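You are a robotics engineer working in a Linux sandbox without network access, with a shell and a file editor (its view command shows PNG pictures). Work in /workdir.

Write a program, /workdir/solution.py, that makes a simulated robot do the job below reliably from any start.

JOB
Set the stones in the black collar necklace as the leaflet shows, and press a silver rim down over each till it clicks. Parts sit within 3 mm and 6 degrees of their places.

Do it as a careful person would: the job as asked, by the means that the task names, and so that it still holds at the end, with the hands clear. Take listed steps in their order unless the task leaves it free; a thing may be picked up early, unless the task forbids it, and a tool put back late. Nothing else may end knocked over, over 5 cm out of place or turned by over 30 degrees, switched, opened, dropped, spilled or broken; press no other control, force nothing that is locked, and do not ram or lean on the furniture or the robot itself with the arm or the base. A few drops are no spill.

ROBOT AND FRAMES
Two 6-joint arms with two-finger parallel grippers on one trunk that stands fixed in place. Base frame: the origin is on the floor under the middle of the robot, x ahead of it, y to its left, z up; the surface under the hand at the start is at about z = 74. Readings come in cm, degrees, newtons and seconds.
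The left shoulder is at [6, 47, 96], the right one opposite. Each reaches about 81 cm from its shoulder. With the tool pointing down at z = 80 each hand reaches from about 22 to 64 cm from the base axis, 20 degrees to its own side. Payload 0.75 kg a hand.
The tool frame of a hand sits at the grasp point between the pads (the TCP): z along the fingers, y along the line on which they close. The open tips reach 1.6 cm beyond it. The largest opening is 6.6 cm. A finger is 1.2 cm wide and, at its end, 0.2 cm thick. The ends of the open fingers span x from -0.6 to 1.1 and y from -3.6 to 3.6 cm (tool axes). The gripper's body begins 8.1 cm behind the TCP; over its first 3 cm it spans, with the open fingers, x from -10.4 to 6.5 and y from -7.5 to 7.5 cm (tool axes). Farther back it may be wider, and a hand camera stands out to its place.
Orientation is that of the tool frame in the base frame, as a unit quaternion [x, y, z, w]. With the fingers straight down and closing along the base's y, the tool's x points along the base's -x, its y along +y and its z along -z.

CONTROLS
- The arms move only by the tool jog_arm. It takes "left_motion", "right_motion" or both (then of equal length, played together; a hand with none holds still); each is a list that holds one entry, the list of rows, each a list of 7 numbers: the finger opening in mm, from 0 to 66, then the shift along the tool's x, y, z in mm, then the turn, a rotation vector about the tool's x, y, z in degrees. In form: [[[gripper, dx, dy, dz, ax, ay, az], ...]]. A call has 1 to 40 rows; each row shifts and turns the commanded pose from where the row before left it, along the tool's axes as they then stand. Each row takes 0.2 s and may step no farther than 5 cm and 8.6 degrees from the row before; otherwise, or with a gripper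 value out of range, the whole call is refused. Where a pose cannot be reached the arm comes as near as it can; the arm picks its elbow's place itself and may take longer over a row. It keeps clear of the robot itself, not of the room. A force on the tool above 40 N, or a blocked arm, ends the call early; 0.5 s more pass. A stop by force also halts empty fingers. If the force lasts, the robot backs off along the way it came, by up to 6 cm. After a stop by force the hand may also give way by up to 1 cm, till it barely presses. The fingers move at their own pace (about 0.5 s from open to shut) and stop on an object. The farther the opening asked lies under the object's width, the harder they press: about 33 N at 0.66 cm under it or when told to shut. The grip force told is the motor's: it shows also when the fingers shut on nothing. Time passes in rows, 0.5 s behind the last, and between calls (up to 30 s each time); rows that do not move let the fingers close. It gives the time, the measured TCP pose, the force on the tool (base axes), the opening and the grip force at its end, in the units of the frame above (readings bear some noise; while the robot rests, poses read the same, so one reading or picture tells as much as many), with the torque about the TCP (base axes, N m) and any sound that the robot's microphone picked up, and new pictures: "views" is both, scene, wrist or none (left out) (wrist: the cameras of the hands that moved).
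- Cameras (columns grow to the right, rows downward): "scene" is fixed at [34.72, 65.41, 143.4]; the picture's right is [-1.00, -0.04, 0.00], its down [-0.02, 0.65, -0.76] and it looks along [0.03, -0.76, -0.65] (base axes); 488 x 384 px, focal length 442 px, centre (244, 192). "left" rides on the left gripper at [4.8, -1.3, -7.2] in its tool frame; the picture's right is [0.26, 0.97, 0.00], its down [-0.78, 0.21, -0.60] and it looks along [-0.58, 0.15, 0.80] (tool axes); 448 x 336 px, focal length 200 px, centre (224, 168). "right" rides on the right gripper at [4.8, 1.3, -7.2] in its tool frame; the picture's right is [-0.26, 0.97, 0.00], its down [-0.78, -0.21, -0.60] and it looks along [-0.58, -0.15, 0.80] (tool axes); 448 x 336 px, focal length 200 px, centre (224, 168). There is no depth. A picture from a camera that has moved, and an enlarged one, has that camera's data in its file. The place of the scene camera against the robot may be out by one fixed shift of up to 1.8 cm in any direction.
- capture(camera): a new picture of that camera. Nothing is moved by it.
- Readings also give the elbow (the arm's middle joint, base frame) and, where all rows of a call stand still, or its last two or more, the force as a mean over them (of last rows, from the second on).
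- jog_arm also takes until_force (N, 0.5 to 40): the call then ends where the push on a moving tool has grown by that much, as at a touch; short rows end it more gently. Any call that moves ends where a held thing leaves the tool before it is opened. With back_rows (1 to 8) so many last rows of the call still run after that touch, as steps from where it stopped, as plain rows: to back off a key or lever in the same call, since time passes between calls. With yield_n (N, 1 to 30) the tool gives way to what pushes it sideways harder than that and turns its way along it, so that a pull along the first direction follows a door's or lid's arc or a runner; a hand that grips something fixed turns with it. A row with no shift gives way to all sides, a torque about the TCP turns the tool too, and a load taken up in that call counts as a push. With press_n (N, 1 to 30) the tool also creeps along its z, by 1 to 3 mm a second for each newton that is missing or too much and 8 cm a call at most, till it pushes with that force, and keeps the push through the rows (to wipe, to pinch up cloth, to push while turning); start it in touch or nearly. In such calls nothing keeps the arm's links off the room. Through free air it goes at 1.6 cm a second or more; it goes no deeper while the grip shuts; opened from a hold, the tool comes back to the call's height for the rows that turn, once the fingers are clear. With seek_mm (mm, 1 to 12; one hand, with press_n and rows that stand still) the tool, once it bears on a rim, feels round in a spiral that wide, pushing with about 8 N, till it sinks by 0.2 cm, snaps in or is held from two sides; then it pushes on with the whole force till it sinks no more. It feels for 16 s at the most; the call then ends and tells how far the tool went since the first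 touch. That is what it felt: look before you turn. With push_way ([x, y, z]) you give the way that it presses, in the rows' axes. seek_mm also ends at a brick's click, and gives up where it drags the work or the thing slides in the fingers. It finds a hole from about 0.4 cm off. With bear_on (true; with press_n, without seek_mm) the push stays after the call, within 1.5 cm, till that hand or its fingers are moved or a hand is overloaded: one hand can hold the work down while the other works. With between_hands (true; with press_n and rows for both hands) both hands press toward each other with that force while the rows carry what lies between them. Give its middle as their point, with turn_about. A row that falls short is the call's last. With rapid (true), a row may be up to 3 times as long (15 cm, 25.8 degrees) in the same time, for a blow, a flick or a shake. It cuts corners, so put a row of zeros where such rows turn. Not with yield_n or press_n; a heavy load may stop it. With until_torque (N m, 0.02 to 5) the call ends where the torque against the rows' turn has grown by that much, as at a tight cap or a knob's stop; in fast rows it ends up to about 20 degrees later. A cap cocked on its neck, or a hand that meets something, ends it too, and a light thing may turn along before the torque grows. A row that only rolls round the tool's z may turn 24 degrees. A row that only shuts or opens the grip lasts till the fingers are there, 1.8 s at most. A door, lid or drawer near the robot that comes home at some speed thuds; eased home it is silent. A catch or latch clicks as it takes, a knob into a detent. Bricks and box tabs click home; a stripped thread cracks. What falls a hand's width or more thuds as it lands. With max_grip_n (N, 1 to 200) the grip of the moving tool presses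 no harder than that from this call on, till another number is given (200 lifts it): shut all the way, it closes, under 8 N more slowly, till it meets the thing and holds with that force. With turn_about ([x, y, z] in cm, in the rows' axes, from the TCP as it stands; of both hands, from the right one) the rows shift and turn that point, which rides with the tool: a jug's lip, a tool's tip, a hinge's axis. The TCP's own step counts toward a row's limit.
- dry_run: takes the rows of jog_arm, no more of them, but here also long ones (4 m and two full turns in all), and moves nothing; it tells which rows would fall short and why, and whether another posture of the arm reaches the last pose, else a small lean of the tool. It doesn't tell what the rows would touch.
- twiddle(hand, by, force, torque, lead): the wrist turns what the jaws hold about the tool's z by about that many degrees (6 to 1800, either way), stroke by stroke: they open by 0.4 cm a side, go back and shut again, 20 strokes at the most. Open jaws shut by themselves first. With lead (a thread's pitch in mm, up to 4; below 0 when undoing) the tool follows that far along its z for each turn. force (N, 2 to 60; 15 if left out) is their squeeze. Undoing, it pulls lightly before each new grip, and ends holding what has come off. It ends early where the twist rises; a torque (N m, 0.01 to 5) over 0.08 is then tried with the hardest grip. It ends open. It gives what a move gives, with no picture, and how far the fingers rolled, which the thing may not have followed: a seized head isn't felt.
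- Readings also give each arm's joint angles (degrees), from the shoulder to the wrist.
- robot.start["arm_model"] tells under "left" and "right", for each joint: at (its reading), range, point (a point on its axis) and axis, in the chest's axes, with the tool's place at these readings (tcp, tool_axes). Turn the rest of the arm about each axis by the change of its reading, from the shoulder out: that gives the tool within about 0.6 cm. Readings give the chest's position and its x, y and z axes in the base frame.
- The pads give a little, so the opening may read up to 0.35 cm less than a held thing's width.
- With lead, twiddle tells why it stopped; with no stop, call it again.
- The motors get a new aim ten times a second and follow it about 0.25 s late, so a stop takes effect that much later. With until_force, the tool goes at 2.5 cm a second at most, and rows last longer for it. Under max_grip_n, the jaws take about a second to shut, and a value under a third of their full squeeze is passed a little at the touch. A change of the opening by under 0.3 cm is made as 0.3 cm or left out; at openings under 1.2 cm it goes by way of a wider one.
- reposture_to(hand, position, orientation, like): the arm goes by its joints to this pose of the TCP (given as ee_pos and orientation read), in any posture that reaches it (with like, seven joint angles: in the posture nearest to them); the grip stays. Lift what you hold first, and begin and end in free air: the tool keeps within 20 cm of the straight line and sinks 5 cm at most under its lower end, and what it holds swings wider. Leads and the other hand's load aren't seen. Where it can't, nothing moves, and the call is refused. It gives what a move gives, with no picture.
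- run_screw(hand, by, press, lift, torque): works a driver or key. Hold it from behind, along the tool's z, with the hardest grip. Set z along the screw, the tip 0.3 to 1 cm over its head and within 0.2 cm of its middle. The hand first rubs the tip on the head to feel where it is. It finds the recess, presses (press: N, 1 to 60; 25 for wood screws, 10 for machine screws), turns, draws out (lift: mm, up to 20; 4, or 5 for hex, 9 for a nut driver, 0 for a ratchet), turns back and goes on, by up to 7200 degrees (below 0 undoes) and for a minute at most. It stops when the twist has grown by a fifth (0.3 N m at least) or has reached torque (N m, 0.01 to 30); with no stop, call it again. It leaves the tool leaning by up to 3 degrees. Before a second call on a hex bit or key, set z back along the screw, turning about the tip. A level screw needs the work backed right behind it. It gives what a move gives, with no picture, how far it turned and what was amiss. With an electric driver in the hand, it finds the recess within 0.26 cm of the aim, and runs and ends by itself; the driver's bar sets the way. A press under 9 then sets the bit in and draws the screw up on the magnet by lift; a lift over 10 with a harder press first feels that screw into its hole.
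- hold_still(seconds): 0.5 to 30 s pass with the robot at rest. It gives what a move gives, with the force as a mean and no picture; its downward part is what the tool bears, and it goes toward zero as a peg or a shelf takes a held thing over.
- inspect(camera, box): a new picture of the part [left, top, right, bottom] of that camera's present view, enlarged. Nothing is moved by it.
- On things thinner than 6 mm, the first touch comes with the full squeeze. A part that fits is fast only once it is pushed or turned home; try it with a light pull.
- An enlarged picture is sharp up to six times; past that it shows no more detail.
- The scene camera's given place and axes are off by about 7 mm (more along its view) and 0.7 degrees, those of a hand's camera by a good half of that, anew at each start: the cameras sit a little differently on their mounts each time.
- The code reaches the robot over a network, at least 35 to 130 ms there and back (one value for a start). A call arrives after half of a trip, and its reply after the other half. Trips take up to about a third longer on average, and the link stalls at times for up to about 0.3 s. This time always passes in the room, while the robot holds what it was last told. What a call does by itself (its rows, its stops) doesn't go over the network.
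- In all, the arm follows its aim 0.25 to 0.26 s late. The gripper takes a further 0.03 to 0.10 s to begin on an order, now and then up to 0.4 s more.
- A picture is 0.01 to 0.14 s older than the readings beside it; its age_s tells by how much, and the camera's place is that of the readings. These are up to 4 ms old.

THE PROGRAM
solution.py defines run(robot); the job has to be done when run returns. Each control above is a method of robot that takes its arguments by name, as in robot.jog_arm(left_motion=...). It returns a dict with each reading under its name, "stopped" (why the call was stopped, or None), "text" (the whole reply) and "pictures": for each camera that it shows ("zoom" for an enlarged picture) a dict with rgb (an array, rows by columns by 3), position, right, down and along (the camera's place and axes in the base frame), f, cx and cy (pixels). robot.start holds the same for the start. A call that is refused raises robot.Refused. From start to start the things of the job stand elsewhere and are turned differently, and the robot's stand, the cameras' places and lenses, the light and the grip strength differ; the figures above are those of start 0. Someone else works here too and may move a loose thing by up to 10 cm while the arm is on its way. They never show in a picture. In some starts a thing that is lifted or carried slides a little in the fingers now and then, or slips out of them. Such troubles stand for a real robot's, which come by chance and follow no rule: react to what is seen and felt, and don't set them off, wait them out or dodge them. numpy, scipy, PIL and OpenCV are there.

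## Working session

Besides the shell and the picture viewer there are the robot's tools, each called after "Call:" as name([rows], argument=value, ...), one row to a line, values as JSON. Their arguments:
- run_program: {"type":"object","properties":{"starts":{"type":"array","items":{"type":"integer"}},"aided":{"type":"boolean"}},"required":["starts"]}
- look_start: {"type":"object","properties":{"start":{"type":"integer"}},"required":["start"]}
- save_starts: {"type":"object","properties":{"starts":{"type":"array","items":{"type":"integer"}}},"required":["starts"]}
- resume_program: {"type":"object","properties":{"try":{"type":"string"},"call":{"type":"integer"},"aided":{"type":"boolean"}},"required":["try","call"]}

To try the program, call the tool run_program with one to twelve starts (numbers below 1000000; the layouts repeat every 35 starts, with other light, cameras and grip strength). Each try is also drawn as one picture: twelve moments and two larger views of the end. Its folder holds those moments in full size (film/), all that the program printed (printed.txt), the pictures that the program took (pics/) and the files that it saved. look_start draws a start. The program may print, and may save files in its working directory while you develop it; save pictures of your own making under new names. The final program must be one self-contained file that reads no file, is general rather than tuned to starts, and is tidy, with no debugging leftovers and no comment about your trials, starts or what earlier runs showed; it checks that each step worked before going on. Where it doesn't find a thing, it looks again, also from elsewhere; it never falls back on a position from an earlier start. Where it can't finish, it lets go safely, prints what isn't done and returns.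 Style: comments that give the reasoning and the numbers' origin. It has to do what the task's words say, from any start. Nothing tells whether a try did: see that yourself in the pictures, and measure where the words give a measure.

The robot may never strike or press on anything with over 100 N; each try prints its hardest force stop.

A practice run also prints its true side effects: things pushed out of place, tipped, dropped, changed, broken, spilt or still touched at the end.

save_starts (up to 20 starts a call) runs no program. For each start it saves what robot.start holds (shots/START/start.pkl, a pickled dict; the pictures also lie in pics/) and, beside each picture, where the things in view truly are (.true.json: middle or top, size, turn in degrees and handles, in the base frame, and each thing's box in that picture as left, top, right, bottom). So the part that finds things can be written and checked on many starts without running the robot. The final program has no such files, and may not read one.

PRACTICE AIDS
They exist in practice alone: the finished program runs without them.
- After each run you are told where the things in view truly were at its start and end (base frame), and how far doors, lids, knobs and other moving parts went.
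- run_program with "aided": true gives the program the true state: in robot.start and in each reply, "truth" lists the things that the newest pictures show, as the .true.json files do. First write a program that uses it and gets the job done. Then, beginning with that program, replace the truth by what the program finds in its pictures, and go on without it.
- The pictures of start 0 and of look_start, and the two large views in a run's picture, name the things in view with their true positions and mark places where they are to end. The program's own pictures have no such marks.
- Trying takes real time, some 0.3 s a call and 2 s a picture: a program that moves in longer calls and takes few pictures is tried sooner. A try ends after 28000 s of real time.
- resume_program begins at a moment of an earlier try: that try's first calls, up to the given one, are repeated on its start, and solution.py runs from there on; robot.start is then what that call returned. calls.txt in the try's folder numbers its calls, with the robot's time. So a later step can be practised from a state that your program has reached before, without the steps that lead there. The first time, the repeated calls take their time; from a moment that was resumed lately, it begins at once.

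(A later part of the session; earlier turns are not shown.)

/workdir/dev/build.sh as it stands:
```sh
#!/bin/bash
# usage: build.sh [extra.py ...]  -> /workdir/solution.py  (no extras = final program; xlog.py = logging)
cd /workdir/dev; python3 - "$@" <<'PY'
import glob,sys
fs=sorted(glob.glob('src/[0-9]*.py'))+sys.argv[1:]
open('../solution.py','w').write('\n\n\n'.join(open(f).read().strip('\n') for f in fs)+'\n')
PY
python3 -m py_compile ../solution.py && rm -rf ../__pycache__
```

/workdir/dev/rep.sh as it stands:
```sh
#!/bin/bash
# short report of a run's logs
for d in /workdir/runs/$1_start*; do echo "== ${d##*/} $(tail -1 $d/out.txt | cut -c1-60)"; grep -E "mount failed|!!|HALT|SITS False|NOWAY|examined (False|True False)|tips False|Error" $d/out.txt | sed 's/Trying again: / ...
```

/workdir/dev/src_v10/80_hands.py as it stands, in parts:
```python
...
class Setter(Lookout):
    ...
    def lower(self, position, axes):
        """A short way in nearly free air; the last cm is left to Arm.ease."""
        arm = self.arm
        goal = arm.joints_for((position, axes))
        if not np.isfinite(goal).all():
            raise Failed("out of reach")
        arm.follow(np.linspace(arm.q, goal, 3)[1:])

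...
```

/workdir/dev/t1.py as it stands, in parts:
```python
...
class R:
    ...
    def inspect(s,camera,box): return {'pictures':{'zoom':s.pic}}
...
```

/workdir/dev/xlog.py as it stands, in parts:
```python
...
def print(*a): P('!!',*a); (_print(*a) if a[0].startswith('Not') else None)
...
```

Call:
run_program(starts=[1006,1012,174,175,176,177,178,179,180,181,182,183])

```text
start 1006: the program ran to its end; ended at 991 s after 683 calls; force stops 0; side effects: none; picture: runs/060_start1006/film.png
truly, at the start (base frame, cm): large purple stone middle [39.9, 20.3, 74.7], turned -156.0 degrees; medium teal stone middle [49.8, 32.7, 74.6], turned 8.0 degrees; medium teal stone middle [27.8, 17.2, 74.6], turned 155.0 degrees; small red stone middle [40.2, -1.4, 74.6], turned 18.0 degrees; small red stone middle [63.3, 12.5, 75.7], turned 37.0 degrees; tiny blue stone middle [49.0, -18.1, 75.6], turned 164.0 degrees; tiny blue stone middle [57.9, 32.3, 74.5], turned -64.0 degrees; large silver rim middle [33.8, -19.2, 74.4], turned -14.0 degrees; medium silver rim middle [42.3, -17.8, 75.5], turned 33.0 degrees; medium silver rim middle [33.8, 9.2, 74.4], turned -38.0 degrees; small silver rim middle [56.3, -17.9, 75.5], turned -72.0 degrees; small silver rim middle [42.9, 3.3, 75.5], turned 169.0 degrees; tiny silver rim middle [58.0, -24.2, 75.5], turned -176.0 degrees; tiny silver rim middle [36.7, -7.4, 74.4], turned 51.0 degrees; medium yellow stone middle [46.0, 18.8, 75.7], turned -90.0 degrees; black collar necklace middle [55.2, 0.0, 75.5], turned -90.0 degrees
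truly, at the end (base frame, cm): large purple stone middle [49.2, -0.1, 76.2], turned 4.0 degrees; medium teal stone middle [49.9, 3.5, 76.1], turned 141.0 degrees; medium teal stone middle [50.1, -3.7, 76.1], turned 28.0 degrees; small red stone middle [52.3, -6.2, 76.1], turned 40.0 degrees; small red stone middle [52.0, 6.1, 76.1], turned 44.0 degrees; tiny blue stone middle [55.1, -7.6, 76.0], turned 51.0 degrees; tiny blue stone middle [54.7, 7.6, 76.0], turned -148.0 degrees; large silver rim middle [49.2, -0.2, 75.9], turned 110.0 degrees; medium silver rim middle [50.1, -3.7, 75.9], turned -154.0 degrees; medium silver rim middle [50.0, 3.5, 75.9], turned 151.0 degrees; small silver rim middle [52.3, -6.3, 75.9], turned 0.0 degrees; small silver rim middle [52.0, 6.1, 75.9], turned 122.0 degrees; tiny silver rim middle [55.1, -7.6, 75.9], turned -150.0 degrees; tiny silver rim middle [54.8, 7.6, 75.9], turned 131.0 degrees; black collar necklace middle [55.3, 0.0, 75.5], turned -89.0 degrees; collar stone board middle [53.5, 0.0, 74.8], turned -90.0 degrees

start 1012: the program ran to its end; ended at 1020 s after 720 calls; force stops 0; side effects: none; picture: runs/060_start1012/film.png
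truly, at the start (base frame, cm): large purple stone middle [38.7, 3.0, 75.8], turned 20.0 degrees; medium teal stone middle [29.2, -26.8, 74.6], turned 121.0 degrees; medium teal stone middle [58.6, 12.4, 75.7], turned 57.0 degrees; small red stone middle [47.4, 22.4, 74.6], turned -29.0 degrees; small red stone middle [34.9, 18.9, 74.6], turned -4.0 degrees; tiny blue stone middle [27.6, -19.6, 74.5], turned -140.0 degrees; tiny blue stone middle [40.3, 14.9, 75.6], turned 123.0 degrees; large silver rim middle [36.6, -32.6, 75.5], turned 177.0 degrees; medium silver rim middle [54.6, -29.9, 75.5], turned 141.0 degrees; medium silver rim middle [54.6, -34.9, 75.5], turned -179.0 degrees; small silver rim middle [43.4, -29.2, 75.5], turned 147.0 degrees; small silver rim middle [59.2, -22.3, 75.5], turned 137.0 degrees; tiny silver rim middle [48.7, -45.4, 74.4], turned -106.0 degrees; tiny silver rim middle [37.5, -15.3, 75.5], turned -71.0 degrees; medium yellow stone middle [41.0, 8.8, 75.7], turned -90.0 degrees; small green stone middle [54.0, 14.1, 75.7], turned -90.0 degrees
truly, at the end (base frame, cm): large purple stone middle [44.2, -10.0, 76.2], turned 73.0 degrees; medium teal stone middle [45.0, -13.5, 76.1], turned 144.0 degrees; medium teal stone middle [45.1, -6.3, 76.1], turned 28.0 degrees; small red stone middle [47.2, -3.8, 76.1], turned -164.0 degrees; small red stone middle [47.1, -16.2, 76.1], turned 129.0 degrees; tiny blue stone middle [49.8, -17.6, 76.0], turned -20.0 degrees; tiny blue stone middle [49.9, -2.4, 76.0], turned 1.0 degrees; large silver rim middle [44.2, -10.0, 75.9], turned 40.0 degrees; medium silver rim middle [45.0, -6.4, 75.9], turned -55.0 degrees; medium silver rim middle [45.0, -13.6, 75.9], turned -176.0 degrees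; small silver rim middle [47.1, -16.2, 75.9], turned -172.0 degrees; small silver rim middle [47.2, -3.8, 75.9], turned -145.0 degrees; tiny silver rim middle [49.9, -17.6, 75.9], turned -56.0 degrees; tiny silver rim middle [49.9, -2.4, 75.9], turned 32.0 degrees; black collar necklace middle [50.3, -10.0, 75.5], turned -90.0 degrees; collar stone board middle [48.5, -10.0, 74.8], turned -90.0 degrees

start 174: the program ran to its end; ended at 1238 s after 895 calls; force stops 2, the hardest at 40 N; side effects: none; picture: runs/060_start174/film.png
truly, at the start (base frame, cm): large purple stone middle [43.6, 35.3, 74.7], turned 63.0 degrees; medium teal stone middle [49.9, -6.8, 75.7], turned 36.0 degrees; medium teal stone middle [52.5, 37.3, 74.6], turned 129.0 degrees; small red stone middle [31.7, 23.5, 74.6], turned -122.0 degrees; small red stone middle [38.6, 25.3, 74.6], turned 42.0 degrees; tiny blue stone middle [47.8, -11.2, 75.6], turned -76.0 degrees; tiny blue stone middle [44.7, 11.2, 75.6], turned -44.0 degrees; large silver rim middle [54.9, -24.0, 75.1], turned 67.0 degrees; medium silver rim middle [60.4, -21.8, 75.5], turned 12.0 degrees; medium silver rim middle [40.9, -17.7, 75.2], turned 77.0 degrees; small silver rim middle [51.2, -14.9, 75.5], turned 6.0 degrees; small silver rim middle [32.9, -2.3, 74.4], turned 123.0 degrees; tiny silver rim middle [60.3, -8.6, 75.5], turned -55.0 degrees; tiny silver rim middle [48.6, -23.8, 75.1], turned 78.0 degrees; medium yellow stone middle [46.0, 23.8, 75.7], turned -90.0 degrees; black collar necklace middle [55.2, 5.0, 75.5], turned -90.0 degrees
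truly, at the end (base frame, cm): large purple stone middle [49.1, 5.2, 76.2], turned 104.0 degrees; medium teal stone middle [49.9, 1.6, 76.1], turned 49.0 degrees; medium teal stone middle [50.1, 8.8, 76.1], turned -38.0 degrees; small red stone middle [51.9, -1.0, 76.1], turned 94.0 degrees; small red stone middle [52.3, 11.3, 76.1], turned 158.0 degrees; tiny blue stone middle [54.7, -2.5, 76.0], turned -11.0 degrees; tiny blue stone middle [55.1, 12.7, 76.0], turned -151.0 degrees; large silver rim middle [49.1, 5.3, 75.9], turned -132.0 degrees; medium silver rim middle [49.9, 1.7, 75.9], turned 91.0 degrees; medium silver rim middle [50.1, 8.8, 75.9], turned -174.0 degrees; small silver rim middle [51.9, -1.0, 75.9], turned 131.0 degrees; small silver rim middle [52.3, 11.4, 75.9], turned -147.0 degrees; tiny silver rim middle [55.1, 12.7, 75.9], turned -115.0 degrees; tiny silver rim middle [54.6, -2.5, 75.9], turned -176.0 degrees; black collar necklace middle [55.2, 5.1, 75.5], turned -92.0 degrees; collar stone board middle [53.5, 5.0, 74.8], turned -90.0 degrees

start 175: the program ran to its end; ended at 1055 s after 792 calls; force stops 0; side effects: none; picture: runs/060_start175/film.png
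truly, at the start (base frame, cm): large purple stone middle [42.0, 20.6, 74.7], turned 83.0 degrees; medium teal stone middle [32.9, 2.9, 74.6], turned -73.0 degrees; medium teal stone middle [64.9, -24.2, 75.7], turned 17.0 degrees; small red stone middle [47.4, 26.3, 74.6], turned -172.0 degrees; small red stone middle [40.7, -22.1, 75.0], turned 139.0 degrees; tiny blue stone middle [52.6, 25.5, 74.5], turned 6.0 degrees; tiny blue stone middle [29.8, 8.6, 74.5], turned 100.0 degrees; large silver rim middle [40.3, -34.5, 75.1], turned -95.0 degrees; medium silver rim middle [41.1, -28.0, 75.3], turned -100.0 degrees; medium silver rim middle [59.1, -35.3, 75.5], turned -142.0 degrees; small silver rim middle [59.9, -42.8, 74.4], turned -79.0 degrees; small silver rim middle [40.9, -2.7, 75.2], turned 159.0 degrees; tiny silver rim middle [46.4, -34.1, 75.5], turned -32.0 degrees; tiny silver rim middle [32.4, -37.8, 74.4], turned -161.0 degrees; black collar necklace middle [55.2, -10.0, 75.5], turned -90.0 degrees; collar stone board middle [53.5, -10.0, 74.8], turned -90.0 degrees
truly, at the end (base frame, cm): large purple stone middle [49.2, -9.7, 76.2], turned 46.0 degrees; medium teal stone middle [50.2, -6.2, 76.1], turned -99.0 degrees; medium teal stone middle [49.9, -13.4, 76.1], turned 61.0 degrees; small red stone middle [52.4, -3.6, 76.1], turned 126.0 degrees; small red stone middle [51.9, -16.0, 76.1], turned -79.0 degrees; tiny blue stone middle [55.2, -2.3, 76.0], turned -116.0 degrees; tiny blue stone middle [54.6, -17.5, 76.0], turned 61.0 degrees; large silver rim middle [49.2, -9.7, 75.9], turned 139.0 degrees; medium silver rim middle [50.2, -6.2, 75.9], turned 136.0 degrees; medium silver rim middle [49.9, -13.3, 75.9], turned 120.0 degrees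; small silver rim middle [51.9, -16.0, 75.9], turned -69.0 degrees; small silver rim middle [52.4, -3.6, 75.9], turned 47.0 degrees; tiny silver rim middle [55.2, -2.3, 75.9], turned -163.0 degrees; tiny silver rim middle [54.6, -17.5, 75.9], turned 37.0 degrees; black collar necklace middle [55.3, -9.9, 75.5], turned -92.0 degrees; collar stone board middle [53.5, -10.0, 74.8], turned -90.0 degrees

start 176: the program ran to its end; ended at 1193 s after 808 calls; force stops 0; side effects: none; picture: runs/060_start176/film.png
truly, at the start (base frame, cm): large purple stone middle [43.9, 20.9, 74.7], turned 19.0 degrees; medium teal stone middle [40.8, -5.1, 75.2], turned -27.0 degrees; medium teal stone middle [55.9, 19.8, 74.6], turned -113.0 degrees; small red stone middle [41.7, 4.3, 75.7], turned -115.0 degrees; small red stone middle [40.4, -14.5, 75.0], turned -90.0 degrees; tiny blue stone middle [43.2, 26.0, 74.5], turned -178.0 degrees; tiny blue stone middle [35.0, 8.0, 74.5], turned -102.0 degrees; large silver rim middle [35.7, -33.1, 74.4], turned 173.0 degrees; medium silver rim middle [60.5, -34.7, 75.5], turned 19.0 degrees; medium silver rim middle [59.7, 3.5, 75.5], turned -170.0 degrees; small silver rim middle [47.2, -46.2, 74.4], turned -58.0 degrees; small silver rim middle [48.9, -38.7, 75.1], turned -14.0 degrees; tiny silver rim middle [64.2, -25.1, 75.5], turned 12.0 degrees; tiny silver rim middle [44.7, -25.3, 75.5], turned -17.0 degrees; medium yellow stone middle [46.0, 8.8, 75.7], turned -90.0 degrees; black collar necklace middle [55.2, -10.0, 75.5], turned -90.0 degrees
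truly, at the end (base frame, cm): large purple stone middle [49.2, -9.7, 76.2], turned -89.0 degrees; medium teal stone middle [49.9, -13.3, 76.1], turned 115.0 degrees; medium teal stone middle [50.2, -6.2, 76.1], turned -55.0 degrees; small red stone middle [52.4, -3.6, 76.1], turned -71.0 degrees; small red stone middle [51.9, -16.0, 76.1], turned 20.0 degrees; tiny blue stone middle [55.2, -2.3, 76.0], turned -47.0 degrees; tiny blue stone middle [54.6, -17.5, 76.0], turned 167.0 degrees; large silver rim middle [49.2, -9.7, 75.9], turned -84.0 degrees; medium silver rim middle [49.9, -13.3, 75.9], turned 107.0 degrees; medium silver rim middle [50.2, -6.1, 75.9], turned -143.0 degrees; small silver rim middle [52.4, -3.6, 75.9], turned 68.0 degrees; small silver rim middle [51.9, -16.0, 75.9], turned 66.0 degrees; tiny silver rim middle [55.2, -2.3, 75.9], turned -12.0 degrees; tiny silver rim middle [54.6, -17.5, 75.9], turned -176.0 degrees; black collar necklace middle [55.3, -9.9, 75.5], turned -92.0 degrees; collar stone board middle [53.5, -10.0, 74.8], turned -90.0 degrees

start 177: the program ran to its end; ended at 1561 s after 1082 calls; force stops 3, the hardest at 40 N; side effects: none; picture: runs/060_start177/film.png
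truly, at the start (base frame, cm): large purple stone middle [54.3, 24.0, 75.8], turned -14.0 degrees; medium teal stone middle [48.5, 30.5, 74.6], turned 127.0 degrees; medium teal stone middle [40.8, 18.8, 75.2], turned -20.0 degrees; small red stone middle [43.9, 6.3, 75.7], turned 59.0 degrees; small red stone middle [55.9, 33.9, 74.6], turned -75.0 degrees; tiny blue stone middle [39.5, 26.9, 74.5], turned 83.0 degrees; tiny blue stone middle [60.1, 20.5, 75.6], turned 20.0 degrees; large silver rim middle [35.0, -6.2, 74.4], turned 138.0 degrees; medium silver rim middle [60.5, -25.9, 75.5], turned -30.0 degrees; medium silver rim middle [62.3, -16.0, 75.5], turned -36.0 degrees; small silver rim middle [42.5, -0.2, 75.5], turned 180.0 degrees; small silver rim middle [37.3, 9.9, 74.4], turned -67.0 degrees; tiny silver rim middle [57.6, 12.4, 75.5], turned 36.0 degrees; tiny silver rim middle [46.9, -21.5, 75.5], turned -84.0 degrees; black collar necklace middle [55.2, 0.0, 75.5], turned -90.0 degrees; collar stone board middle [53.5, 0.0, 74.8], turned -90.0 degrees
truly, at the end (base frame, cm): large purple stone middle [49.1, 0.3, 76.2], turned -114.0 degrees; medium teal stone middle [50.2, 3.8, 76.1], turned -176.0 degrees; medium teal stone middle [49.9, -3.3, 76.1], turned 131.0 degrees; small red stone middle [51.9, -6.0, 76.1], turned -13.0 degrees; small red stone middle [52.4, 6.3, 76.1], turned 103.0 degrees; tiny blue stone middle [55.2, 7.7, 76.0], turned 13.0 degrees; tiny blue stone middle [54.6, -7.5, 76.0], turned 153.0 degrees; large silver rim middle [49.2, 0.3, 75.9], turned 150.0 degrees; medium silver rim middle [49.9, -3.3, 75.9], turned -8.0 degrees; medium silver rim middle [50.2, 3.8, 75.9], turned 12.0 degrees; small silver rim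 middle [51.9, -6.0, 75.9], turned 176.0 degrees; small silver rim middle [52.4, 6.3, 75.9], turned -131.0 degrees; tiny silver rim middle [55.2, 7.6, 75.9], turned 16.0 degrees; tiny silver rim middle [54.6, -7.5, 75.9], turned 27.0 degrees; black collar necklace middle [55.2, 0.0, 75.5], turned -92.0 degrees; collar stone board middle [53.5, 0.0, 74.8], turned -90.0 degrees

start 178: the program ran to its end; ended at 997 s after 733 calls; force stops 0; side effects: none; picture: runs/060_start178/film.png
truly, at the start (base frame, cm): large purple stone middle [48.9, 35.4, 74.7], turned 73.0 degrees; medium teal stone middle [48.0, 27.2, 75.7], turned -150.0 degrees; medium teal stone middle [45.2, -8.7, 75.7], turned -51.0 degrees; small red stone middle [28.5, 16.3, 74.6], turned 59.0 degrees; small red stone middle [59.3, 31.4, 75.7], turned 151.0 degrees; tiny blue stone middle [30.7, -5.3, 74.5], turned -86.0 degrees; tiny blue stone middle [35.7, 2.2, 74.9], turned -16.0 degrees; large silver rim middle [30.5, 9.5, 74.4], turned -89.0 degrees; medium silver rim middle [53.4, -18.0, 75.5], turned 29.0 degrees; medium silver rim middle [40.8, -13.1, 75.5], turned -94.0 degrees; small silver rim middle [40.9, -23.9, 75.1], turned 145.0 degrees; small silver rim middle [34.3, 21.6, 74.4], turned -40.0 degrees; tiny silver rim middle [32.9, -12.4, 74.4], turned 7.0 degrees; tiny silver rim middle [35.9, -20.3, 75.1], turned 48.0 degrees; medium yellow stone middle [41.0, 23.8, 75.7], turned -90.0 degrees; black collar necklace middle [50.2, 5.0, 75.5], turned -90.0 degrees
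truly, at the end (base frame, cm): large purple stone middle [44.2, 5.2, 76.2], turned 154.0 degrees; medium teal stone middle [45.2, 8.8, 76.1], turned -41.0 degrees; medium teal stone middle [44.9, 1.6, 76.1], turned 10.0 degrees; small red stone middle [47.0, -1.0, 76.1], turned -62.0 degrees; small red stone middle [47.4, 11.3, 76.1], turned 126.0 degrees; tiny blue stone middle [49.6, -2.5, 76.0], turned 157.0 degrees; tiny blue stone middle [50.1, 12.6, 76.0], turned -155.0 degrees; large silver rim middle [44.2, 5.3, 75.9], turned 98.0 degrees; medium silver rim middle [44.9, 1.7, 75.9], turned -5.0 degrees; medium silver rim middle [45.2, 8.8, 75.9], turned 31.0 degrees; small silver rim middle [47.0, -1.0, 75.9], turned -57.0 degrees; small silver rim middle [47.4, 11.3, 75.9], turned 52.0 degrees; tiny silver rim middle [50.2, 12.7, 75.9], turned 130.0 degrees; tiny silver rim middle [49.7, -2.5, 75.9], turned -57.0 degrees; black collar necklace middle [50.3, 5.1, 75.5], turned -92.0 degrees; collar stone board middle [48.5, 5.0, 74.8], turned -90.0 degrees

start 179: the program ran to its end; ended at 1179 s after 792 calls; force stops 0; side effects: none; picture: runs/060_start179/film.png
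truly, at the start (base frame, cm): large purple stone middle [37.7, 11.7, 75.8], turned 2.0 degrees; medium teal stone middle [53.6, 18.2, 75.7], turned 140.0 degrees; medium teal stone middle [41.5, 32.9, 75.7], turned -166.0 degrees; small red stone middle [57.2, 24.1, 75.7], turned 20.0 degrees; small red stone middle [52.8, 25.3, 75.7], turned 158.0 degrees; tiny blue stone middle [50.7, 36.7, 74.5], turned 112.0 degrees; tiny blue stone middle [29.7, 22.6, 74.5], turned -63.0 degrees; large silver rim middle [58.9, 18.0, 75.5], turned 156.0 degrees; medium silver rim middle [42.5, -23.9, 75.1], turned 0.0 degrees; medium silver rim middle [27.3, -6.9, 74.4], turned -98.0 degrees; small silver rim middle [33.2, -13.5, 74.4], turned 49.0 degrees; small silver rim middle [58.0, -12.6, 75.5], turned 48.0 degrees; tiny silver rim middle [52.1, -10.4, 75.5], turned -155.0 degrees; tiny silver rim middle [54.8, -24.5, 74.4], turned -13.0 degrees; medium yellow stone middle [41.0, 23.8, 75.7], turned -90.0 degrees; small green stone middle [54.0, 29.1, 75.7], turned -90.0 degrees
truly, at the end (base frame, cm): large purple stone middle [44.2, 5.0, 76.2], turned -141.0 degrees; medium teal stone middle [45.1, 1.3, 76.1], turned 127.0 degrees; medium teal stone middle [45.1, 8.5, 76.1], turned 36.0 degrees; small red stone middle [47.3, -1.2, 76.1], turned -6.0 degrees; small red stone middle [47.1, 11.1, 76.1], turned 126.0 degrees; tiny blue stone middle [49.9, 12.6, 76.0], turned -55.0 degrees; tiny blue stone middle [50.0, -2.6, 76.0], turned 109.0 degrees; large silver rim middle [44.2, 4.9, 75.9], turned 82.0 degrees; medium silver rim middle [45.1, 1.4, 75.9], turned 162.0 degrees; medium silver rim middle [45.0, 8.5, 75.9], turned 44.0 degrees; small silver rim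 middle [47.2, -1.2, 75.9], turned -56.0 degrees; small silver rim middle [47.1, 11.1, 75.9], turned 37.0 degrees; tiny silver rim middle [49.9, 12.6, 75.9], turned 25.0 degrees; tiny silver rim middle [50.0, -2.6, 75.9], turned -89.0 degrees; black collar necklace middle [50.3, 5.0, 75.5], turned -90.0 degrees; collar stone board middle [48.5, 5.0, 74.8], turned -90.0 degrees

start 180: the program ran to its end; ended at 1084 s after 726 calls; force stops 0; side effects: none; picture: runs/060_start180/film.png
truly, at the start (base frame, cm): large purple stone middle [56.8, 23.6, 75.8], turned -131.0 degrees; medium teal stone middle [41.7, 27.2, 75.7], turned 174.0 degrees; medium teal stone middle [50.7, -7.8, 75.7], turned -24.0 degrees; small red stone middle [50.1, 38.6, 74.6], turned 87.0 degrees; small red stone middle [34.0, 28.8, 74.6], turned -2.0 degrees; tiny blue stone middle [43.6, 14.6, 75.6], turned 116.0 degrees; tiny blue stone middle [35.9, 24.2, 74.5], turned -21.0 degrees; large silver rim middle [53.1, -25.6, 74.4], turned 112.0 degrees; medium silver rim middle [35.5, 9.1, 74.4], turned 77.0 degrees; medium silver rim middle [36.6, 14.8, 74.4], turned -155.0 degrees; small silver rim middle [38.7, -2.5, 74.4], turned 53.0 degrees; small silver rim middle [59.4, -23.6, 75.2], turned -25.0 degrees; tiny silver rim middle [50.3, -16.1, 75.5], turned -22.0 degrees; tiny silver rim middle [26.4, -8.3, 74.4], turned 171.0 degrees; medium yellow stone middle [46.0, 23.8, 75.7], turned -90.0 degrees; small green stone middle [59.0, 29.1, 75.7], turned -90.0 degrees
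truly, at the end (base frame, cm): large purple stone middle [49.2, 4.9, 76.2], turned -130.0 degrees; medium teal stone middle [50.0, 8.6, 76.1], turned 43.0 degrees; medium teal stone middle [50.1, 1.4, 76.1], turned 31.0 degrees; small red stone middle [52.1, 11.1, 76.1], turned -44.0 degrees; small red stone middle [52.3, -1.2, 76.1], turned -145.0 degrees; tiny blue stone middle [55.1, -2.5, 76.0], turned -142.0 degrees; tiny blue stone middle [54.8, 12.6, 76.0], turned -117.0 degrees; large silver rim middle [49.2, 4.9, 75.9], turned 83.0 degrees; medium silver rim middle [50.1, 1.3, 75.9], turned -18.0 degrees; medium silver rim middle [50.0, 8.5, 75.9], turned 32.0 degrees; small silver rim middle [52.1, 11.1, 75.9], turned 1.0 degrees; small silver rim middle [52.3, -1.2, 75.9], turned 139.0 degrees; tiny silver rim middle [55.0, -2.6, 75.9], turned -131.0 degrees; tiny silver rim middle [54.8, 12.6, 75.9], turned -88.0 degrees; black collar necklace middle [55.3, 5.0, 75.5], turned -89.0 degrees; collar stone board middle [53.5, 5.0, 74.8], turned -90.0 degrees

start 181: the program ran to its end; ended at 1096 s after 754 calls; force stops 0; side effects: none; picture: runs/060_start181/film.png
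truly, at the start (base frame, cm): large purple stone middle [55.0, 36.9, 74.7], turned 58.0 degrees; medium teal stone middle [44.2, 42.1, 74.6], turned 144.0 degrees; medium teal stone middle [44.4, 31.8, 75.7], turned 45.0 degrees; small red stone middle [65.4, 29.6, 75.7], turned -67.0 degrees; small red stone middle [55.1, 23.8, 75.7], turned -18.0 degrees; tiny blue stone middle [37.2, 27.7, 74.5], turned -43.0 degrees; tiny blue stone middle [35.5, 13.7, 74.5], turned -119.0 degrees; large silver rim middle [36.1, -1.3, 74.4], turned 92.0 degrees; medium silver rim middle [40.9, -14.1, 75.2], turned -129.0 degrees; medium silver rim middle [61.4, -11.9, 75.5], turned -54.0 degrees; small silver rim middle [47.9, -18.4, 75.5], turned -172.0 degrees; small silver rim middle [47.9, -27.5, 74.4], turned 51.0 degrees; tiny silver rim middle [57.2, 19.6, 75.5], turned 10.0 degrees; tiny silver rim middle [63.2, -19.3, 75.5], turned -36.0 degrees; medium yellow stone middle [46.0, 23.8, 75.7], turned -90.0 degrees; small green stone middle [59.0, 29.1, 75.7], turned -90.0 degrees
truly, at the end (base frame, cm): large purple stone middle [49.2, 4.9, 76.2], turned -114.0 degrees; medium teal stone middle [50.0, 8.5, 76.1], turned -35.0 degrees; medium teal stone middle [50.1, 1.3, 76.1], turned 139.0 degrees; small red stone middle [52.1, 11.1, 76.1], turned -164.0 degrees; small red stone middle [52.3, -1.3, 76.1], turned 32.0 degrees; tiny blue stone middle [54.8, 12.6, 76.0], turned 64.0 degrees; tiny blue stone middle [55.1, -2.6, 76.0], turned -134.0 degrees; large silver rim middle [49.2, 4.9, 75.9], turned 106.0 degrees; medium silver rim middle [50.1, 1.3, 75.9], turned 114.0 degrees; medium silver rim middle [50.0, 8.5, 75.9], turned -63.0 degrees; small silver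 rim middle [52.1, 11.1, 75.9], turned 120.0 degrees; small silver rim middle [52.3, -1.2, 75.9], turned -24.0 degrees; tiny silver rim middle [54.8, 12.6, 75.9], turned 74.0 degrees; tiny silver rim middle [55.0, -2.6, 75.9], turned -21.0 degrees; black collar necklace middle [55.3, 5.0, 75.5], turned -89.0 degrees; collar stone board middle [53.5, 5.0, 74.8], turned -90.0 degrees

start 182: the program ran to its end; ended at 1179 s after 767 calls; force stops 0; side effects: none; picture: runs/060_start182/film.png
truly, at the start (base frame, cm): large purple stone middle [39.9, 26.5, 74.7], turned 131.0 degrees; medium teal stone middle [29.0, 13.1, 74.6], turned -25.0 degrees; medium teal stone middle [54.4, 31.9, 74.6], turned 41.0 degrees; small red stone middle [38.8, -5.2, 74.6], turned -146.0 degrees; small red stone middle [63.9, 16.7, 75.7], turned 74.0 degrees; tiny blue stone middle [63.6, 12.9, 75.6], turned -53.0 degrees; tiny blue stone middle [42.3, 7.1, 75.6], turned 173.0 degrees; large silver rim middle [32.7, -14.1, 74.4], turned -65.0 degrees; medium silver rim middle [41.6, 2.4, 75.5], turned 19.0 degrees; medium silver rim middle [58.9, -35.6, 74.4], turned -23.0 degrees; small silver rim middle [57.5, -19.1, 75.5], turned 35.0 degrees; small silver rim middle [42.4, -24.5, 75.5], turned -17.0 degrees; tiny silver rim middle [63.0, -22.8, 75.5], turned -115.0 degrees; tiny silver rim middle [34.2, 4.6, 74.4], turned -8.0 degrees; black collar necklace middle [55.2, 0.0, 75.5], turned -90.0 degrees; collar stone board middle [53.5, 0.0, 74.8], turned -90.0 degrees
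truly, at the end (base frame, cm): large purple stone middle [49.2, 0.0, 76.2], turned -77.0 degrees; medium teal stone middle [50.1, -3.6, 76.1], turned -50.0 degrees; medium teal stone middle [50.0, 3.5, 76.1], turned -74.0 degrees; small red stone middle [52.1, -6.2, 76.1], turned 127.0 degrees; small red stone middle [52.1, 6.1, 76.1], turned 96.0 degrees; tiny blue stone middle [54.8, 7.6, 76.0], turned -57.0 degrees; tiny blue stone middle [54.9, -7.6, 76.0], turned 175.0 degrees; large silver rim middle [49.2, 0.0, 75.9], turned 119.0 degrees; medium silver rim middle [50.0, 3.6, 75.9], turned -26.0 degrees; medium silver rim middle [50.0, -3.6, 75.9], turned 123.0 degrees; small silver rim middle [52.1, 6.2, 75.9], turned -15.0 degrees; small silver rim middle [52.2, -6.2, 75.9], turned -172.0 degrees; tiny silver rim middle [54.9, -7.6, 75.9], turned -99.0 degrees; tiny silver rim middle [54.8, 7.6, 75.9], turned 118.0 degrees; black collar necklace middle [55.2, 0.0, 75.5], turned -90.0 degrees; collar stone board middle [53.5, 0.0, 74.8], turned -90.0 degrees

start 183: the program ran to its end; ended at 1053 s after 780 calls; force stops 0; side effects: none; picture: runs/060_start183/film.png
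truly, at the start (base frame, cm): large purple stone middle [53.3, 10.2, 75.8], turned 101.0 degrees; medium teal stone middle [38.7, -5.7, 75.7], turned -1.0 degrees; medium teal stone middle [28.0, 17.1, 74.6], turned -151.0 degrees; small red stone middle [45.7, 31.7, 74.6], turned -41.0 degrees; small red stone middle [30.2, 4.4, 74.6], turned -131.0 degrees; tiny blue stone middle [34.6, 2.5, 74.5], turned 58.0 degrees; tiny blue stone middle [57.5, 20.0, 75.6], turned 152.0 degrees; large silver rim middle [41.2, -18.9, 75.5], turned -78.0 degrees; medium silver rim middle [35.8, -30.5, 75.2], turned -173.0 degrees; small silver rim middle [53.6, -33.6, 75.2], turned -72.0 degrees; small silver rim middle [39.7, 8.2, 75.5], turned 61.0 degrees; tiny silver rim middle [52.7, -39.4, 74.4], turned 162.0 degrees; tiny silver rim middle [26.8, -11.9, 74.4], turned 133.0 degrees; medium yellow stone middle [41.0, 13.8, 75.7], turned -90.0 degrees; black collar necklace middle [50.2, -5.0, 75.5], turned -90.0 degrees; collar stone board middle [48.5, -5.0, 74.8], turned -90.0 degrees
truly, at the end (base frame, cm): large purple stone middle [44.2, -4.8, 76.2], turned 101.0 degrees; medium teal stone middle [45.0, -8.5, 76.1], turned -21.0 degrees; medium teal stone middle [45.1, -1.3, 76.1], turned 95.0 degrees; small red stone middle [47.3, 1.3, 76.1], turned 123.0 degrees; small red stone middle [47.1, -11.1, 76.1], turned -75.0 degrees; tiny blue stone middle [49.7, -12.5, 76.0], turned 139.0 degrees; tiny blue stone middle [50.1, 2.6, 76.0], turned 54.0 degrees; large silver rim middle [44.2, -4.8, 75.9], turned 107.0 degrees; medium silver rim middle [45.0, -8.4, 75.9], turned 58.0 degrees; medium silver rim middle [45.1, -1.3, 75.9], turned 94.0 degrees; small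 silver rim middle [47.1, -11.1, 75.9], turned -33.0 degrees; small silver rim middle [47.3, 1.3, 75.9], turned 40.0 degrees; tiny silver rim middle [49.8, -12.5, 75.9], turned -91.0 degrees; tiny silver rim middle [50.1, 2.6, 75.9], turned -24.0 degrees; black collar necklace middle [50.3, -5.0, 75.5], turned -91.0 degrees; collar stone board middle [48.5, -5.0, 74.8], turned -90.0 degrees
```

```bash
cd /workdir/dev; cp -r src src_v11; ./rep.sh 060 140 | grep -v "clicked True"; grep -h "^ *[0-9]* mount" ../runs/060_start17[4-7]/out.txt | head -8; cat ../runs/060_*/out.txt | grep "   heard" | cut -c6- | sort | uniq -c
```

```text
== 060_start1006  991 END
 751 examined True False medium rim [ 57.5 -17.2  75.3] T0 
== 060_start1012 1019 END
 937   SITS False tiny rim 
== 060_start174 1238 END
 194   SITS False large purple stone 
 772   press tips False landed [ 0.09 -0.08  0.24] 3:z-0.00,xy0.01,F4/9 (0.71) y0.07 10:z-0.03,xy0.01,F6/16 (0.72) y0.07 16:z-0.09,xy0.07,F1
 772 !! the medium rim didn't click.
 789   HALT stopped in row 5 (left hand): the force on the tool passed its limit at 40 N (the readings [-6.6  4.5  1.3] heard None [50.29  8
 793   press tips False landed [-0.03  0.03  0.1 ] 3:z-0.04,xy0.02,F8/11 (0.69) y0.06 10:z-0.03,xy0.01,F1/17 (0.67) y0.06 16:z-0.02,xy0.00,F
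 793 !! the medium rim didn't click.
 812   HALT stopped in row 5 (left hand): the force on the tool passed its limit at 40 N (the readings [-9.2  6.2  0. ] heard None [50.32  8
 816   press tips False landed [-0.06  0.02  0.08] 3:z-0.02,xy0.02,F1/8 (0.69) y0.09 10:z-0.02,xy0.01,F16/18 (0.64) y0.09 16:z-0.02,xy0.02,F
 816 !! the medium rim didn't click.
 856 !! PULL TEST True
 856 !! the medium rim won't come off its cup.
== 060_start175 1055 END
 451   SITS False tiny blue stone 
 794 !! OFF FACE 0.22 #214 clicked False
 796 !! OFF FACE 0.40 #215 clicked False
 803   press tips False landed [0.19 0.18 0.4 ] 3:z-0.02,xy0.04,F8/3 (0.59) y0.22 (0.55) y0.40 
 803 !! the small rim didn't click.
== 060_start176 1193 END
 214   SITS False large purple stone 
 689   SITS False medium rim 
== 060_start177 1561 END
 984   HALT stopped in row 3 (right hand): the force on the tool passed its limit at 40 N (the reading [9.5 6.7 3. ] heard None [51.89 -5.75
 988   press tips False landed [0.15 0.11 0.23] 3:z0.01,xy0.04,F3/10 (0.74) y0.01 10:z-0.02,xy0.04,F5/16 (0.76) y0.01 16:z-0.12,xy0.04,F4/20
 988 !! the small rim didn't click.
1006   HALT stopped in row 4 (right hand): the force on the tool passed its limit at 40 N (the reading [9.6 5.  2.3] heard None [51.99 -5.95
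1009   press tips False landed [0.05 0.07 0.12] 3:z-0.02,xy0.02,F11/9 (0.67) y0.01 10:z-0.02,xy0.02,F2/16 (0.70) y0.02 16:z-0.01,xy0.04,F3/2
1009 !! the small rim didn't click.
1036   HALT stopped in row 5 (right hand): the force on the tool passed its limit at 40 N (the reading [-1.8 -1.1  1.4] heard None [51.3  -5
1040   press tips False landed [0.   0.07 0.12] 3:z-0.01,xy0.02,F14/11 (0.69) y0.11 10:z-0.01,xy0.05,F14/17 (0.70) y0.11 16:z-0.02,xy0.14,F2
1040 !! the small rim didn't click.
1089 !! PULL TEST True
1089 !! the small rim won't come off its cup.
1148   SITS False small rim 
1150   SITS False small rim 
1150 !! the small rim doesn't sit right.
1180 !! PULL TEST False
1248 !! the tiny rim isn't where it was.
1265 examined False False tiny rim [57.4 13.4 75.5] T0 
== 060_start178  997 END
 982   SITS False tiny rim 
== 060_start179 1178 END
 191   SITS False large purple stone 
== 060_start180 1084 END
 154 !! the large purple stone isn't where it was.
 159 examined False False large purple stone [56.8 23.6 75.8] T0 
== 060_start181 1096 END
 181   SITS False large purple stone 
 261   SITS False medium teal stone 
 390   SITS False tiny blue stone 
== 060_start182 1179 END
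== 060_start183 1053 END
 716   SITS False small rim 
   6 mount left 3.01 [ 4.48 -1.17 -7.09]
   7 mount left 4.5 [ 4.47 -1.17 -7.06]
  10 mount right 3.01 [ 4.53  1.02 -7.21]
  12 mount right 4.5 [ 4.52  1.03 -7.19]
   5 mount left 3.0 [ 4.75 -1.43 -7.11]
   7 mount left 4.5 [ 4.74 -1.45 -7.13]
  10 mount right 3.0 [ 4.98  1.03 -6.36]
  11 mount right 4.5 [ 4.98  1.04 -6.37]
     82    heard snap
```

```bash
cd /workdir/runs; awk '$1>=735 && $1<=793' 060_start174/out.txt | grep -v "over\|STEP" | cut -c1-330; echo; awk '$1>=950 && $1<=990' 060_start177/out.txt | grep -v "over\|STEP" | cut -c1-330; echo;  awk '$1>=1089 && $1<=1215' 060_start177/out.txt | grep -v "over\|STEP\|collar" | cut -c1-250
```

```text
 747   press grip False landed [ 0.05 -0.08  0.16] 3:z-0.00,xy0.01,F3/10 7:z-0.01,xy0.03,F3/14 3:z-0.01,xy0.03,F3/10 
 747    collar 0.77/46.3 [-0.09  0.09 -0.15 -0.45  0.63  1.36]
 747   refit sits #201 0.80/23.8 [ 0.03 -0.02  0.29] 1.9
 747   SITS True medium rim 
 747 PRESS medium rim cup 27 left lean 21 cost 1.5
 772   press tips False landed [ 0.09 -0.08  0.24] 3:z-0.00,xy0.01,F4/9 (0.71) y0.07 10:z-0.03,xy0.01,F6/16 (0.72) y0.07 16:z-0.09,xy0.07,F1/22 (0.65) y0.07 21:z-0.14,xy0.09,F3/24 (0.72) y0.09 25:z-0.14,xy0.10,F18/31 (0.73) y0.09 28:z-0.14,xy0.11,F9/32 (0.71) y0.07 
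 772    collar 0.77/41.8 [-0.01  0.02 -0.08 -0.22  0.21 -0.15]
 772   refit sits #211 0.81/21.0 [ 0.05 -0.02  0.1 ] 0.7
 772   SITS True medium rim 
 772 !! Trying again: the medium rim didn't click.
 774 PRESS medium rim cup 27 left lean 15 cost 1.7
 789   HALT stopped in row 5 (left hand): the force on the tool passed its limit at 40 N (the readings [-6.6  4.5  1.3] heard None [50.29  8.63 78.05]
 793   press tips False landed [-0.03  0.03  0.1 ] 3:z-0.04,xy0.02,F8/11 (0.69) y0.06 10:z-0.03,xy0.01,F1/17 (0.67) y0.06 16:z-0.02,xy0.00,F15/23 (0.68) y0.06 21:z-0.03,xy0.02,F13/27 (0.67) y0.07 (0.67) y0.07 
 793    collar 0.82/37.0 [-0.02  0.04 -0.08 -0.17  0.32  0.  ]
 793   refit sits #220 0.80/23.2 [ 0.08 -0.05  0.18] 3.3
 793   SITS True medium rim 
 793 !! Trying again: the medium rim didn't click.

 964   press grip False landed [-0.02  0.07  0.06] 3:z-0.01,xy0.03,F12/7 7:z-0.05,xy0.09,F11/10 3:z-0.03,xy0.09,F1/7 
 964    collar 0.79/45.1 [-0.05  0.05 -0.02  0.16  0.4  -1.66]
 964   refit sits #223 0.72/21.7 [-0.01 -0.03  0.19] 2.4
 964   SITS True small rim 
 964 PRESS small rim cup -51.45 right lean 21 cost 1.6
 984   HALT stopped in row 3 (right hand): the force on the tool passed its limit at 40 N (the reading [9.5 6.7 3. ] heard None [51.89 -5.75 78.08]
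 988   press tips False landed [0.15 0.11 0.23] 3:z0.01,xy0.04,F3/10 (0.74) y0.01 10:z-0.02,xy0.04,F5/16 (0.76) y0.01 16:z-0.12,xy0.04,F4/20 (0.64) y0.01 21:z-0.12,xy0.07,F26/29 (0.73) y0.01 25:z-0.12,xy0.09,F19/30 (0.74) y0.01 (0.66) y0.02 
 988    collar 0.80/56.4 [-0.02  0.04 -0.01  0.02  0.09  0.14]
 988   refit sits #233 0.83/19.7 [-0.02 -0.01  0.1 ] 1.8
 988   SITS True small rim 
 988 !! Trying again: the small rim didn't click.
 989 PRESS small rim cup -51.45 right lean 27 cost 2.4

1089   press grip False landed [-0.01 -0.03  0.05] 3:z-0.05,xy0.04,F22/10 7:z-0.06,xy0.03,F2/10 3:z-0.04,xy0.03,F4/8 
1089 !! PULL TEST True
1089   refit sits #258 0.81/20.5 [-0.02 -0.02  0.13] 2.3
1089   SITS True small rim 
1089 !! Trying again: the small rim won't come off its cup.
1093    colour 0.10 tiny blue stone #259
1093    colour 0.08 small red stone #260
1093    colour 0.08 tiny blue stone #261
1103  identify #262 small  T1 m7.6 | small  T179 m-0.4 | tiny r T14 m-1.0 0.62/22.5 0.52/22.0
1103   recognised small rim T1 lead 8.0
1103 examined True True small rim [37.  10.4 74.4] T0 
1103 PLAN small rim [37.  10.4 74.4] T0 cup 51.45 left cost 2.6 slant 27 lean 27 pad [-0.   0.   1.4] open 3.9
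1112   refit take #263 0.69/22.1 [-0.02  0.09  0.12] 0.7
1114   refit take #264 0.69/20.8 [ 0.06  0.03 -0.07] 0.2
1119   took w -0.07 off pad [-0.04  0.    0.18] tipgap 0.43
1122   refit lift #265 0.56/17.7 [-0.03 -0.05  0.18] 1.7
1122   lifted #266 0.57/17.8 0.57/18.1 0.03 2 tipgap 0.24
1148   press grip False landed [ 0.15 -0.21  0.36] 3:z-0.04,xy0.04,F15/6 7:z-0.07,xy0.03,F5/11 3:z-0.06,xy0.02,F4/7 
1148   refit sits #272 0.73/20.6 [ 0.21 -0.3   0.2 ] 1.0
1148   SITS False small rim 
1150   refit sits #273 0.68/22.7 [ 0.2  -0.3   0.14] 1.1
1150   SITS False small rim 
1150 !! Trying again: the small rim doesn't sit right.
1159  identify #274 small  T8 m8.3 | tiny r T77 m-1.2 | small  T177 m-1.2 0.57/21.3 0.63/21.1
1159   recognised small rim T8 lead 9.5
1159 examined True True small rim [52.4  7.  76.5] T8 
1159 PLAN small rim [52.4  7.  76.5] T8 cup 51.45 left cost 5.2 slant 27 lean 22 pad [-0.   0.   1.4] open 3.9
1168   refit take #275 0.58/21.8 [ 0.05 -0.05  0.07] 3.0
1170   refit take #276 0.64/21.5 [-0.02  0.04 -0.24] 0.9
1178   took w -0.10 off pad [-0.13  0.    0.03] tipgap 0.34
1180    pull #277 0.82/31.0 [ 0.01  0.    0.03 -0.37 -0.39  0.  ] hand rose 0.55
1180    pull #278 0.51/29.6 [ 0.19  0.11  0.46 -0.25 -1.32 -0.09] hand rose 0.55
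1180 !! PULL TEST False
1183   refit lift #279 0.59/18.2 [0.03 0.02 0.1 ] 3.3
1183   lifted #280 0.61/18.2 0.62/18.2 0.05 1 tipgap 0.16
1209   press grip False landed [0.08 0.01 0.13] 3:z-0.04,xy0.01,F3/8 7:z-0.21,xy0.07,F11/11 3:z-0.18,xy0.06,F3/8 
1209   refit sits #287 0.75/20.2 [ 0.04 -0.03  0.26] 1.7
1209   SITS True small rim 
1209 PRESS small rim cup 51.45 left lean 21 cost 1.3
```

```bash
cd /workdir/dev; awk '$1>=740 && $1<=775' ../runs/060_start174/out.txt | grep STEP; awk '$2>=752 && $2<=772' ../runs/060_start174/calls.txt | tr '\n' ';'; cat mkres.py; cat xres.py | cut -c1-200
```

```text
 747 STEP call 512
 774 STEP call 540
519 753.0 s jog_arm;520 754.1 s jog_arm;521 755.3 s jog_arm;522 756.5 s jog_arm;523 758.0 s jog_arm;524 758.1 s inspect;525 759.7 s jog_arm;526 759.7 s inspect;527 761.3 s jog_arm;528 761.4 s inspect;529 763.0 s jog_arm;530 763.1 s inspect;531 764.6 s jog_arm;532 764.7 s inspect;533 766.3 s jog_arm;534 767.5 s jog_arm;535 768.6 s jog_arm;536 768.7 s inspect;537 770.3 s jog_arm;538 772.0 s jog_arm;import sys,pickle,base64,glob
d=glob.glob(f'/workdir/runs/*{sys.argv[1]}')[-1]; n=int(sys.argv[2]); S=pickle.load(open(d+'/states.pkl','rb'))
open('xres.py','w').write('RESUME=%d,%r\n'%(n,base64.b64encode(S[n])))
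RESUME=766,b'gASVrBoAAAAAAAB9lCiMBGFybXOUXZQofZQojAVyb2JvdJRoBFGMBHNpZGWUjARsZWZ0lIwHb2Zmc2V0c5SMFm51bXB5Ll9jb3JlLm11bHRpYXJyYXmUjAxfcmVjb25zdHJ1Y3SUk5SMBW51bXB5lIwHbmRhcnJheZSTlEsAhZRDAWKUh5RSlChLAUs
```

```bash
cd /workdir/dev; cat > xh.py <<'E'
def run(robot):
    def show(tag,r): print(tag,r.get('heard'),[k for k in r if 'left' not in k and 'right' not in k],'|',[l for l in r['text'].splitlines() if any(w in l.lower() for w in ('hear','snap','click','sound'))],r.get('left_ee_pos'))
    show('start',robot.start)
    for _ in range(2): show('inspect',robot.inspect(camera='left',box=[150,120,300,232]))
    show('hold',robot.hold_still(seconds=1))
E
./build.sh xh.py
```

```text
(no output)
```

Call:
resume_program(try="060_start174", call=527)

```text
start 174: the program ran to its end; ended at 763 s after 3 calls; force stops 0; side effects: sc rim is still touched; picture: runs/061_start174/film.png
truly, at the start (base frame, cm): large purple stone middle [43.6, 35.3, 74.7], turned 63.0 degrees; medium teal stone middle [49.9, -6.8, 75.7], turned 36.0 degrees; medium teal stone middle [52.5, 37.3, 74.6], turned 129.0 degrees; small red stone middle [31.7, 23.5, 74.6], turned -122.0 degrees; small red stone middle [38.6, 25.3, 74.6], turned 42.0 degrees; tiny blue stone middle [47.8, -11.2, 75.6], turned -76.0 degrees; tiny blue stone middle [44.7, 11.2, 75.6], turned -44.0 degrees; large silver rim middle [54.9, -24.0, 75.1], turned 67.0 degrees; medium silver rim middle [60.4, -21.8, 75.5], turned 12.0 degrees; medium silver rim middle [40.9, -17.7, 75.2], turned 77.0 degrees; small silver rim middle [51.2, -14.9, 75.5], turned 6.0 degrees; small silver rim middle [32.9, -2.3, 74.4], turned 123.0 degrees; tiny silver rim middle [60.3, -8.6, 75.5], turned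 -55.0 degrees; tiny silver rim middle [48.6, -23.8, 75.1], turned 78.0 degrees; medium yellow stone middle [46.0, 23.8, 75.7], turned -90.0 degrees; black collar necklace middle [55.2, 5.0, 75.5], turned -90.0 degrees
truly, at the end (base frame, cm): large purple stone middle [49.1, 5.0, 76.2], turned 106.0 degrees; medium teal stone middle [50.0, 1.4, 76.1], turned 50.0 degrees; medium teal stone middle [50.0, 8.6, 76.1], turned -37.0 degrees; small red stone middle [52.2, -1.2, 76.1], turned 96.0 degrees; small red stone middle [52.1, 11.1, 76.1], turned 159.0 degrees; tiny blue stone middle [54.9, -2.6, 76.1], turned -8.0 degrees; tiny blue stone middle [54.9, 12.6, 76.0], turned -149.0 degrees; large silver rim middle [49.2, 5.0, 75.9], turned -130.0 degrees; medium silver rim middle [50.0, 1.4, 75.9], turned 93.0 degrees; medium silver rim middle [50.0, 8.6, 75.9], turned -172.0 degrees; small silver rim middle [51.2, -14.9, 75.5], turned 6.0 degrees; small silver rim middle [32.9, -2.3, 74.4], turned 123.0 degrees; tiny silver rim middle [60.3, -8.6, 75.5], turned -55.0 degrees; tiny silver rim middle [48.6, -23.8, 75.1], turned 78.0 degrees; black collar necklace middle [55.3, 5.0, 75.5], turned -90.0 degrees; collar stone board middle [53.5, 5.0, 74.8], turned -90.0 degrees
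start None ['stopped', 'text', 'time', 'chest position', 'chest axes', 'pictures', 'arm_model'] | [] [50.17, 9.59, 78.17]
inspect None ['stopped', 'text', '2.99 times; it has an f, cx and cy of its own', 'pictures'] | [] None
inspect None ['stopped', 'text', '2.99 times; it has an f, cx and cy of its own', 'pictures'] | [] None
hold None ['stopped', 'text', 'time', 'chest position', 'chest axes', 'pictures'] | [] [50.13, 9.58, 78.12]
```

Call:
resume_program(try="060_start174", call=526)

```text
start 174: the program ran to its end; ended at 761 s after 3 calls; force stops 0; side effects: sc rim is still touched; picture: runs/062_start174/film.png
truly, at the start (base frame, cm): large purple stone middle [43.6, 35.3, 74.7], turned 63.0 degrees; medium teal stone middle [49.9, -6.8, 75.7], turned 36.0 degrees; medium teal stone middle [52.5, 37.3, 74.6], turned 129.0 degrees; small red stone middle [31.7, 23.5, 74.6], turned -122.0 degrees; small red stone middle [38.6, 25.3, 74.6], turned 42.0 degrees; tiny blue stone middle [47.8, -11.2, 75.6], turned -76.0 degrees; tiny blue stone middle [44.7, 11.2, 75.6], turned -44.0 degrees; large silver rim middle [54.9, -24.0, 75.1], turned 67.0 degrees; medium silver rim middle [60.4, -21.8, 75.5], turned 12.0 degrees; medium silver rim middle [40.9, -17.7, 75.2], turned 77.0 degrees; small silver rim middle [51.2, -14.9, 75.5], turned 6.0 degrees; small silver rim middle [32.9, -2.3, 74.4], turned 123.0 degrees; tiny silver rim middle [60.3, -8.6, 75.5], turned -55.0 degrees; tiny silver rim middle [48.6, -23.8, 75.1], turned 78.0 degrees; medium yellow stone middle [46.0, 23.8, 75.7], turned -90.0 degrees; black collar necklace middle [55.2, 5.0, 75.5], turned -90.0 degrees
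truly, at the end (base frame, cm): large purple stone middle [49.1, 5.0, 76.2], turned 106.0 degrees; medium teal stone middle [50.1, 1.4, 76.1], turned 50.0 degrees; medium teal stone middle [50.0, 8.6, 76.1], turned -37.0 degrees; small red stone middle [52.2, -1.2, 76.1], turned 96.0 degrees; small red stone middle [52.1, 11.1, 76.1], turned 159.0 degrees; tiny blue stone middle [55.0, -2.6, 76.0], turned -8.0 degrees; tiny blue stone middle [54.9, 12.6, 76.0], turned -149.0 degrees; large silver rim middle [49.2, 5.0, 75.9], turned -130.0 degrees; medium silver rim middle [50.1, 1.4, 75.9], turned 93.0 degrees; medium silver rim middle [50.1, 8.6, 76.0], turned -172.0 degrees; small silver rim middle [51.2, -14.9, 75.5], turned 6.0 degrees; small silver rim middle [32.9, -2.3, 74.4], turned 123.0 degrees; tiny silver rim middle [60.3, -8.6, 75.5], turned -55.0 degrees; tiny silver rim middle [48.6, -23.8, 75.1], turned 78.0 degrees; black collar necklace middle [55.3, 5.0, 75.5], turned -90.0 degrees; collar stone board middle [53.5, 5.0, 74.8], turned -90.0 degrees
start None ['stopped', 'text', 'time', 'chest position', 'chest axes', '3.73 times; it has an f, cx and cy of its own', 'pictures', 'arm_model'] | [] [50.2, 9.56, 78.23]
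inspect None ['stopped', 'text', '2.99 times; it has an f, cx and cy of its own', 'pictures'] | [] None
inspect None ['stopped', 'text', '2.99 times; it has an f, cx and cy of its own', 'pictures'] | [] None
hold None ['stopped', 'text', 'time', 'chest position', 'chest axes', 'pictures'] | [] [50.2, 9.56, 78.22]
```

```bash
cd /workdir/dev; cat > xh.py <<'E'
def run(robot):
    def show(tag,r): print(tag,r.get('heard'),r.get('left_ee_pos'),r.get('left_wrist_force'),[(t['name'][:8],t['centre'],t.get('tilt'),{k:v for k,v in t.items() if k not in('name','centre','tilt','box','size','turn')}) for t in r.get('truth',[]) if t['name'].startswith('medium') and abs(t['centre'][1]-8.6)<1])
    R=Rotation.from_quat(robot.start['left_orientation']).as_matrix(); way=(R.T@[0,0,-1]).tolist()
    show('start',robot.start)
    for n in (14,18,24):
        show(n,robot.jog_arm(left_motion=[[[23.2,0,0,0,0,0,0]]*5],press_n=n,push_way=way,views='wrist'))
E
./build.sh xh.py
```

```text
(no output)
```

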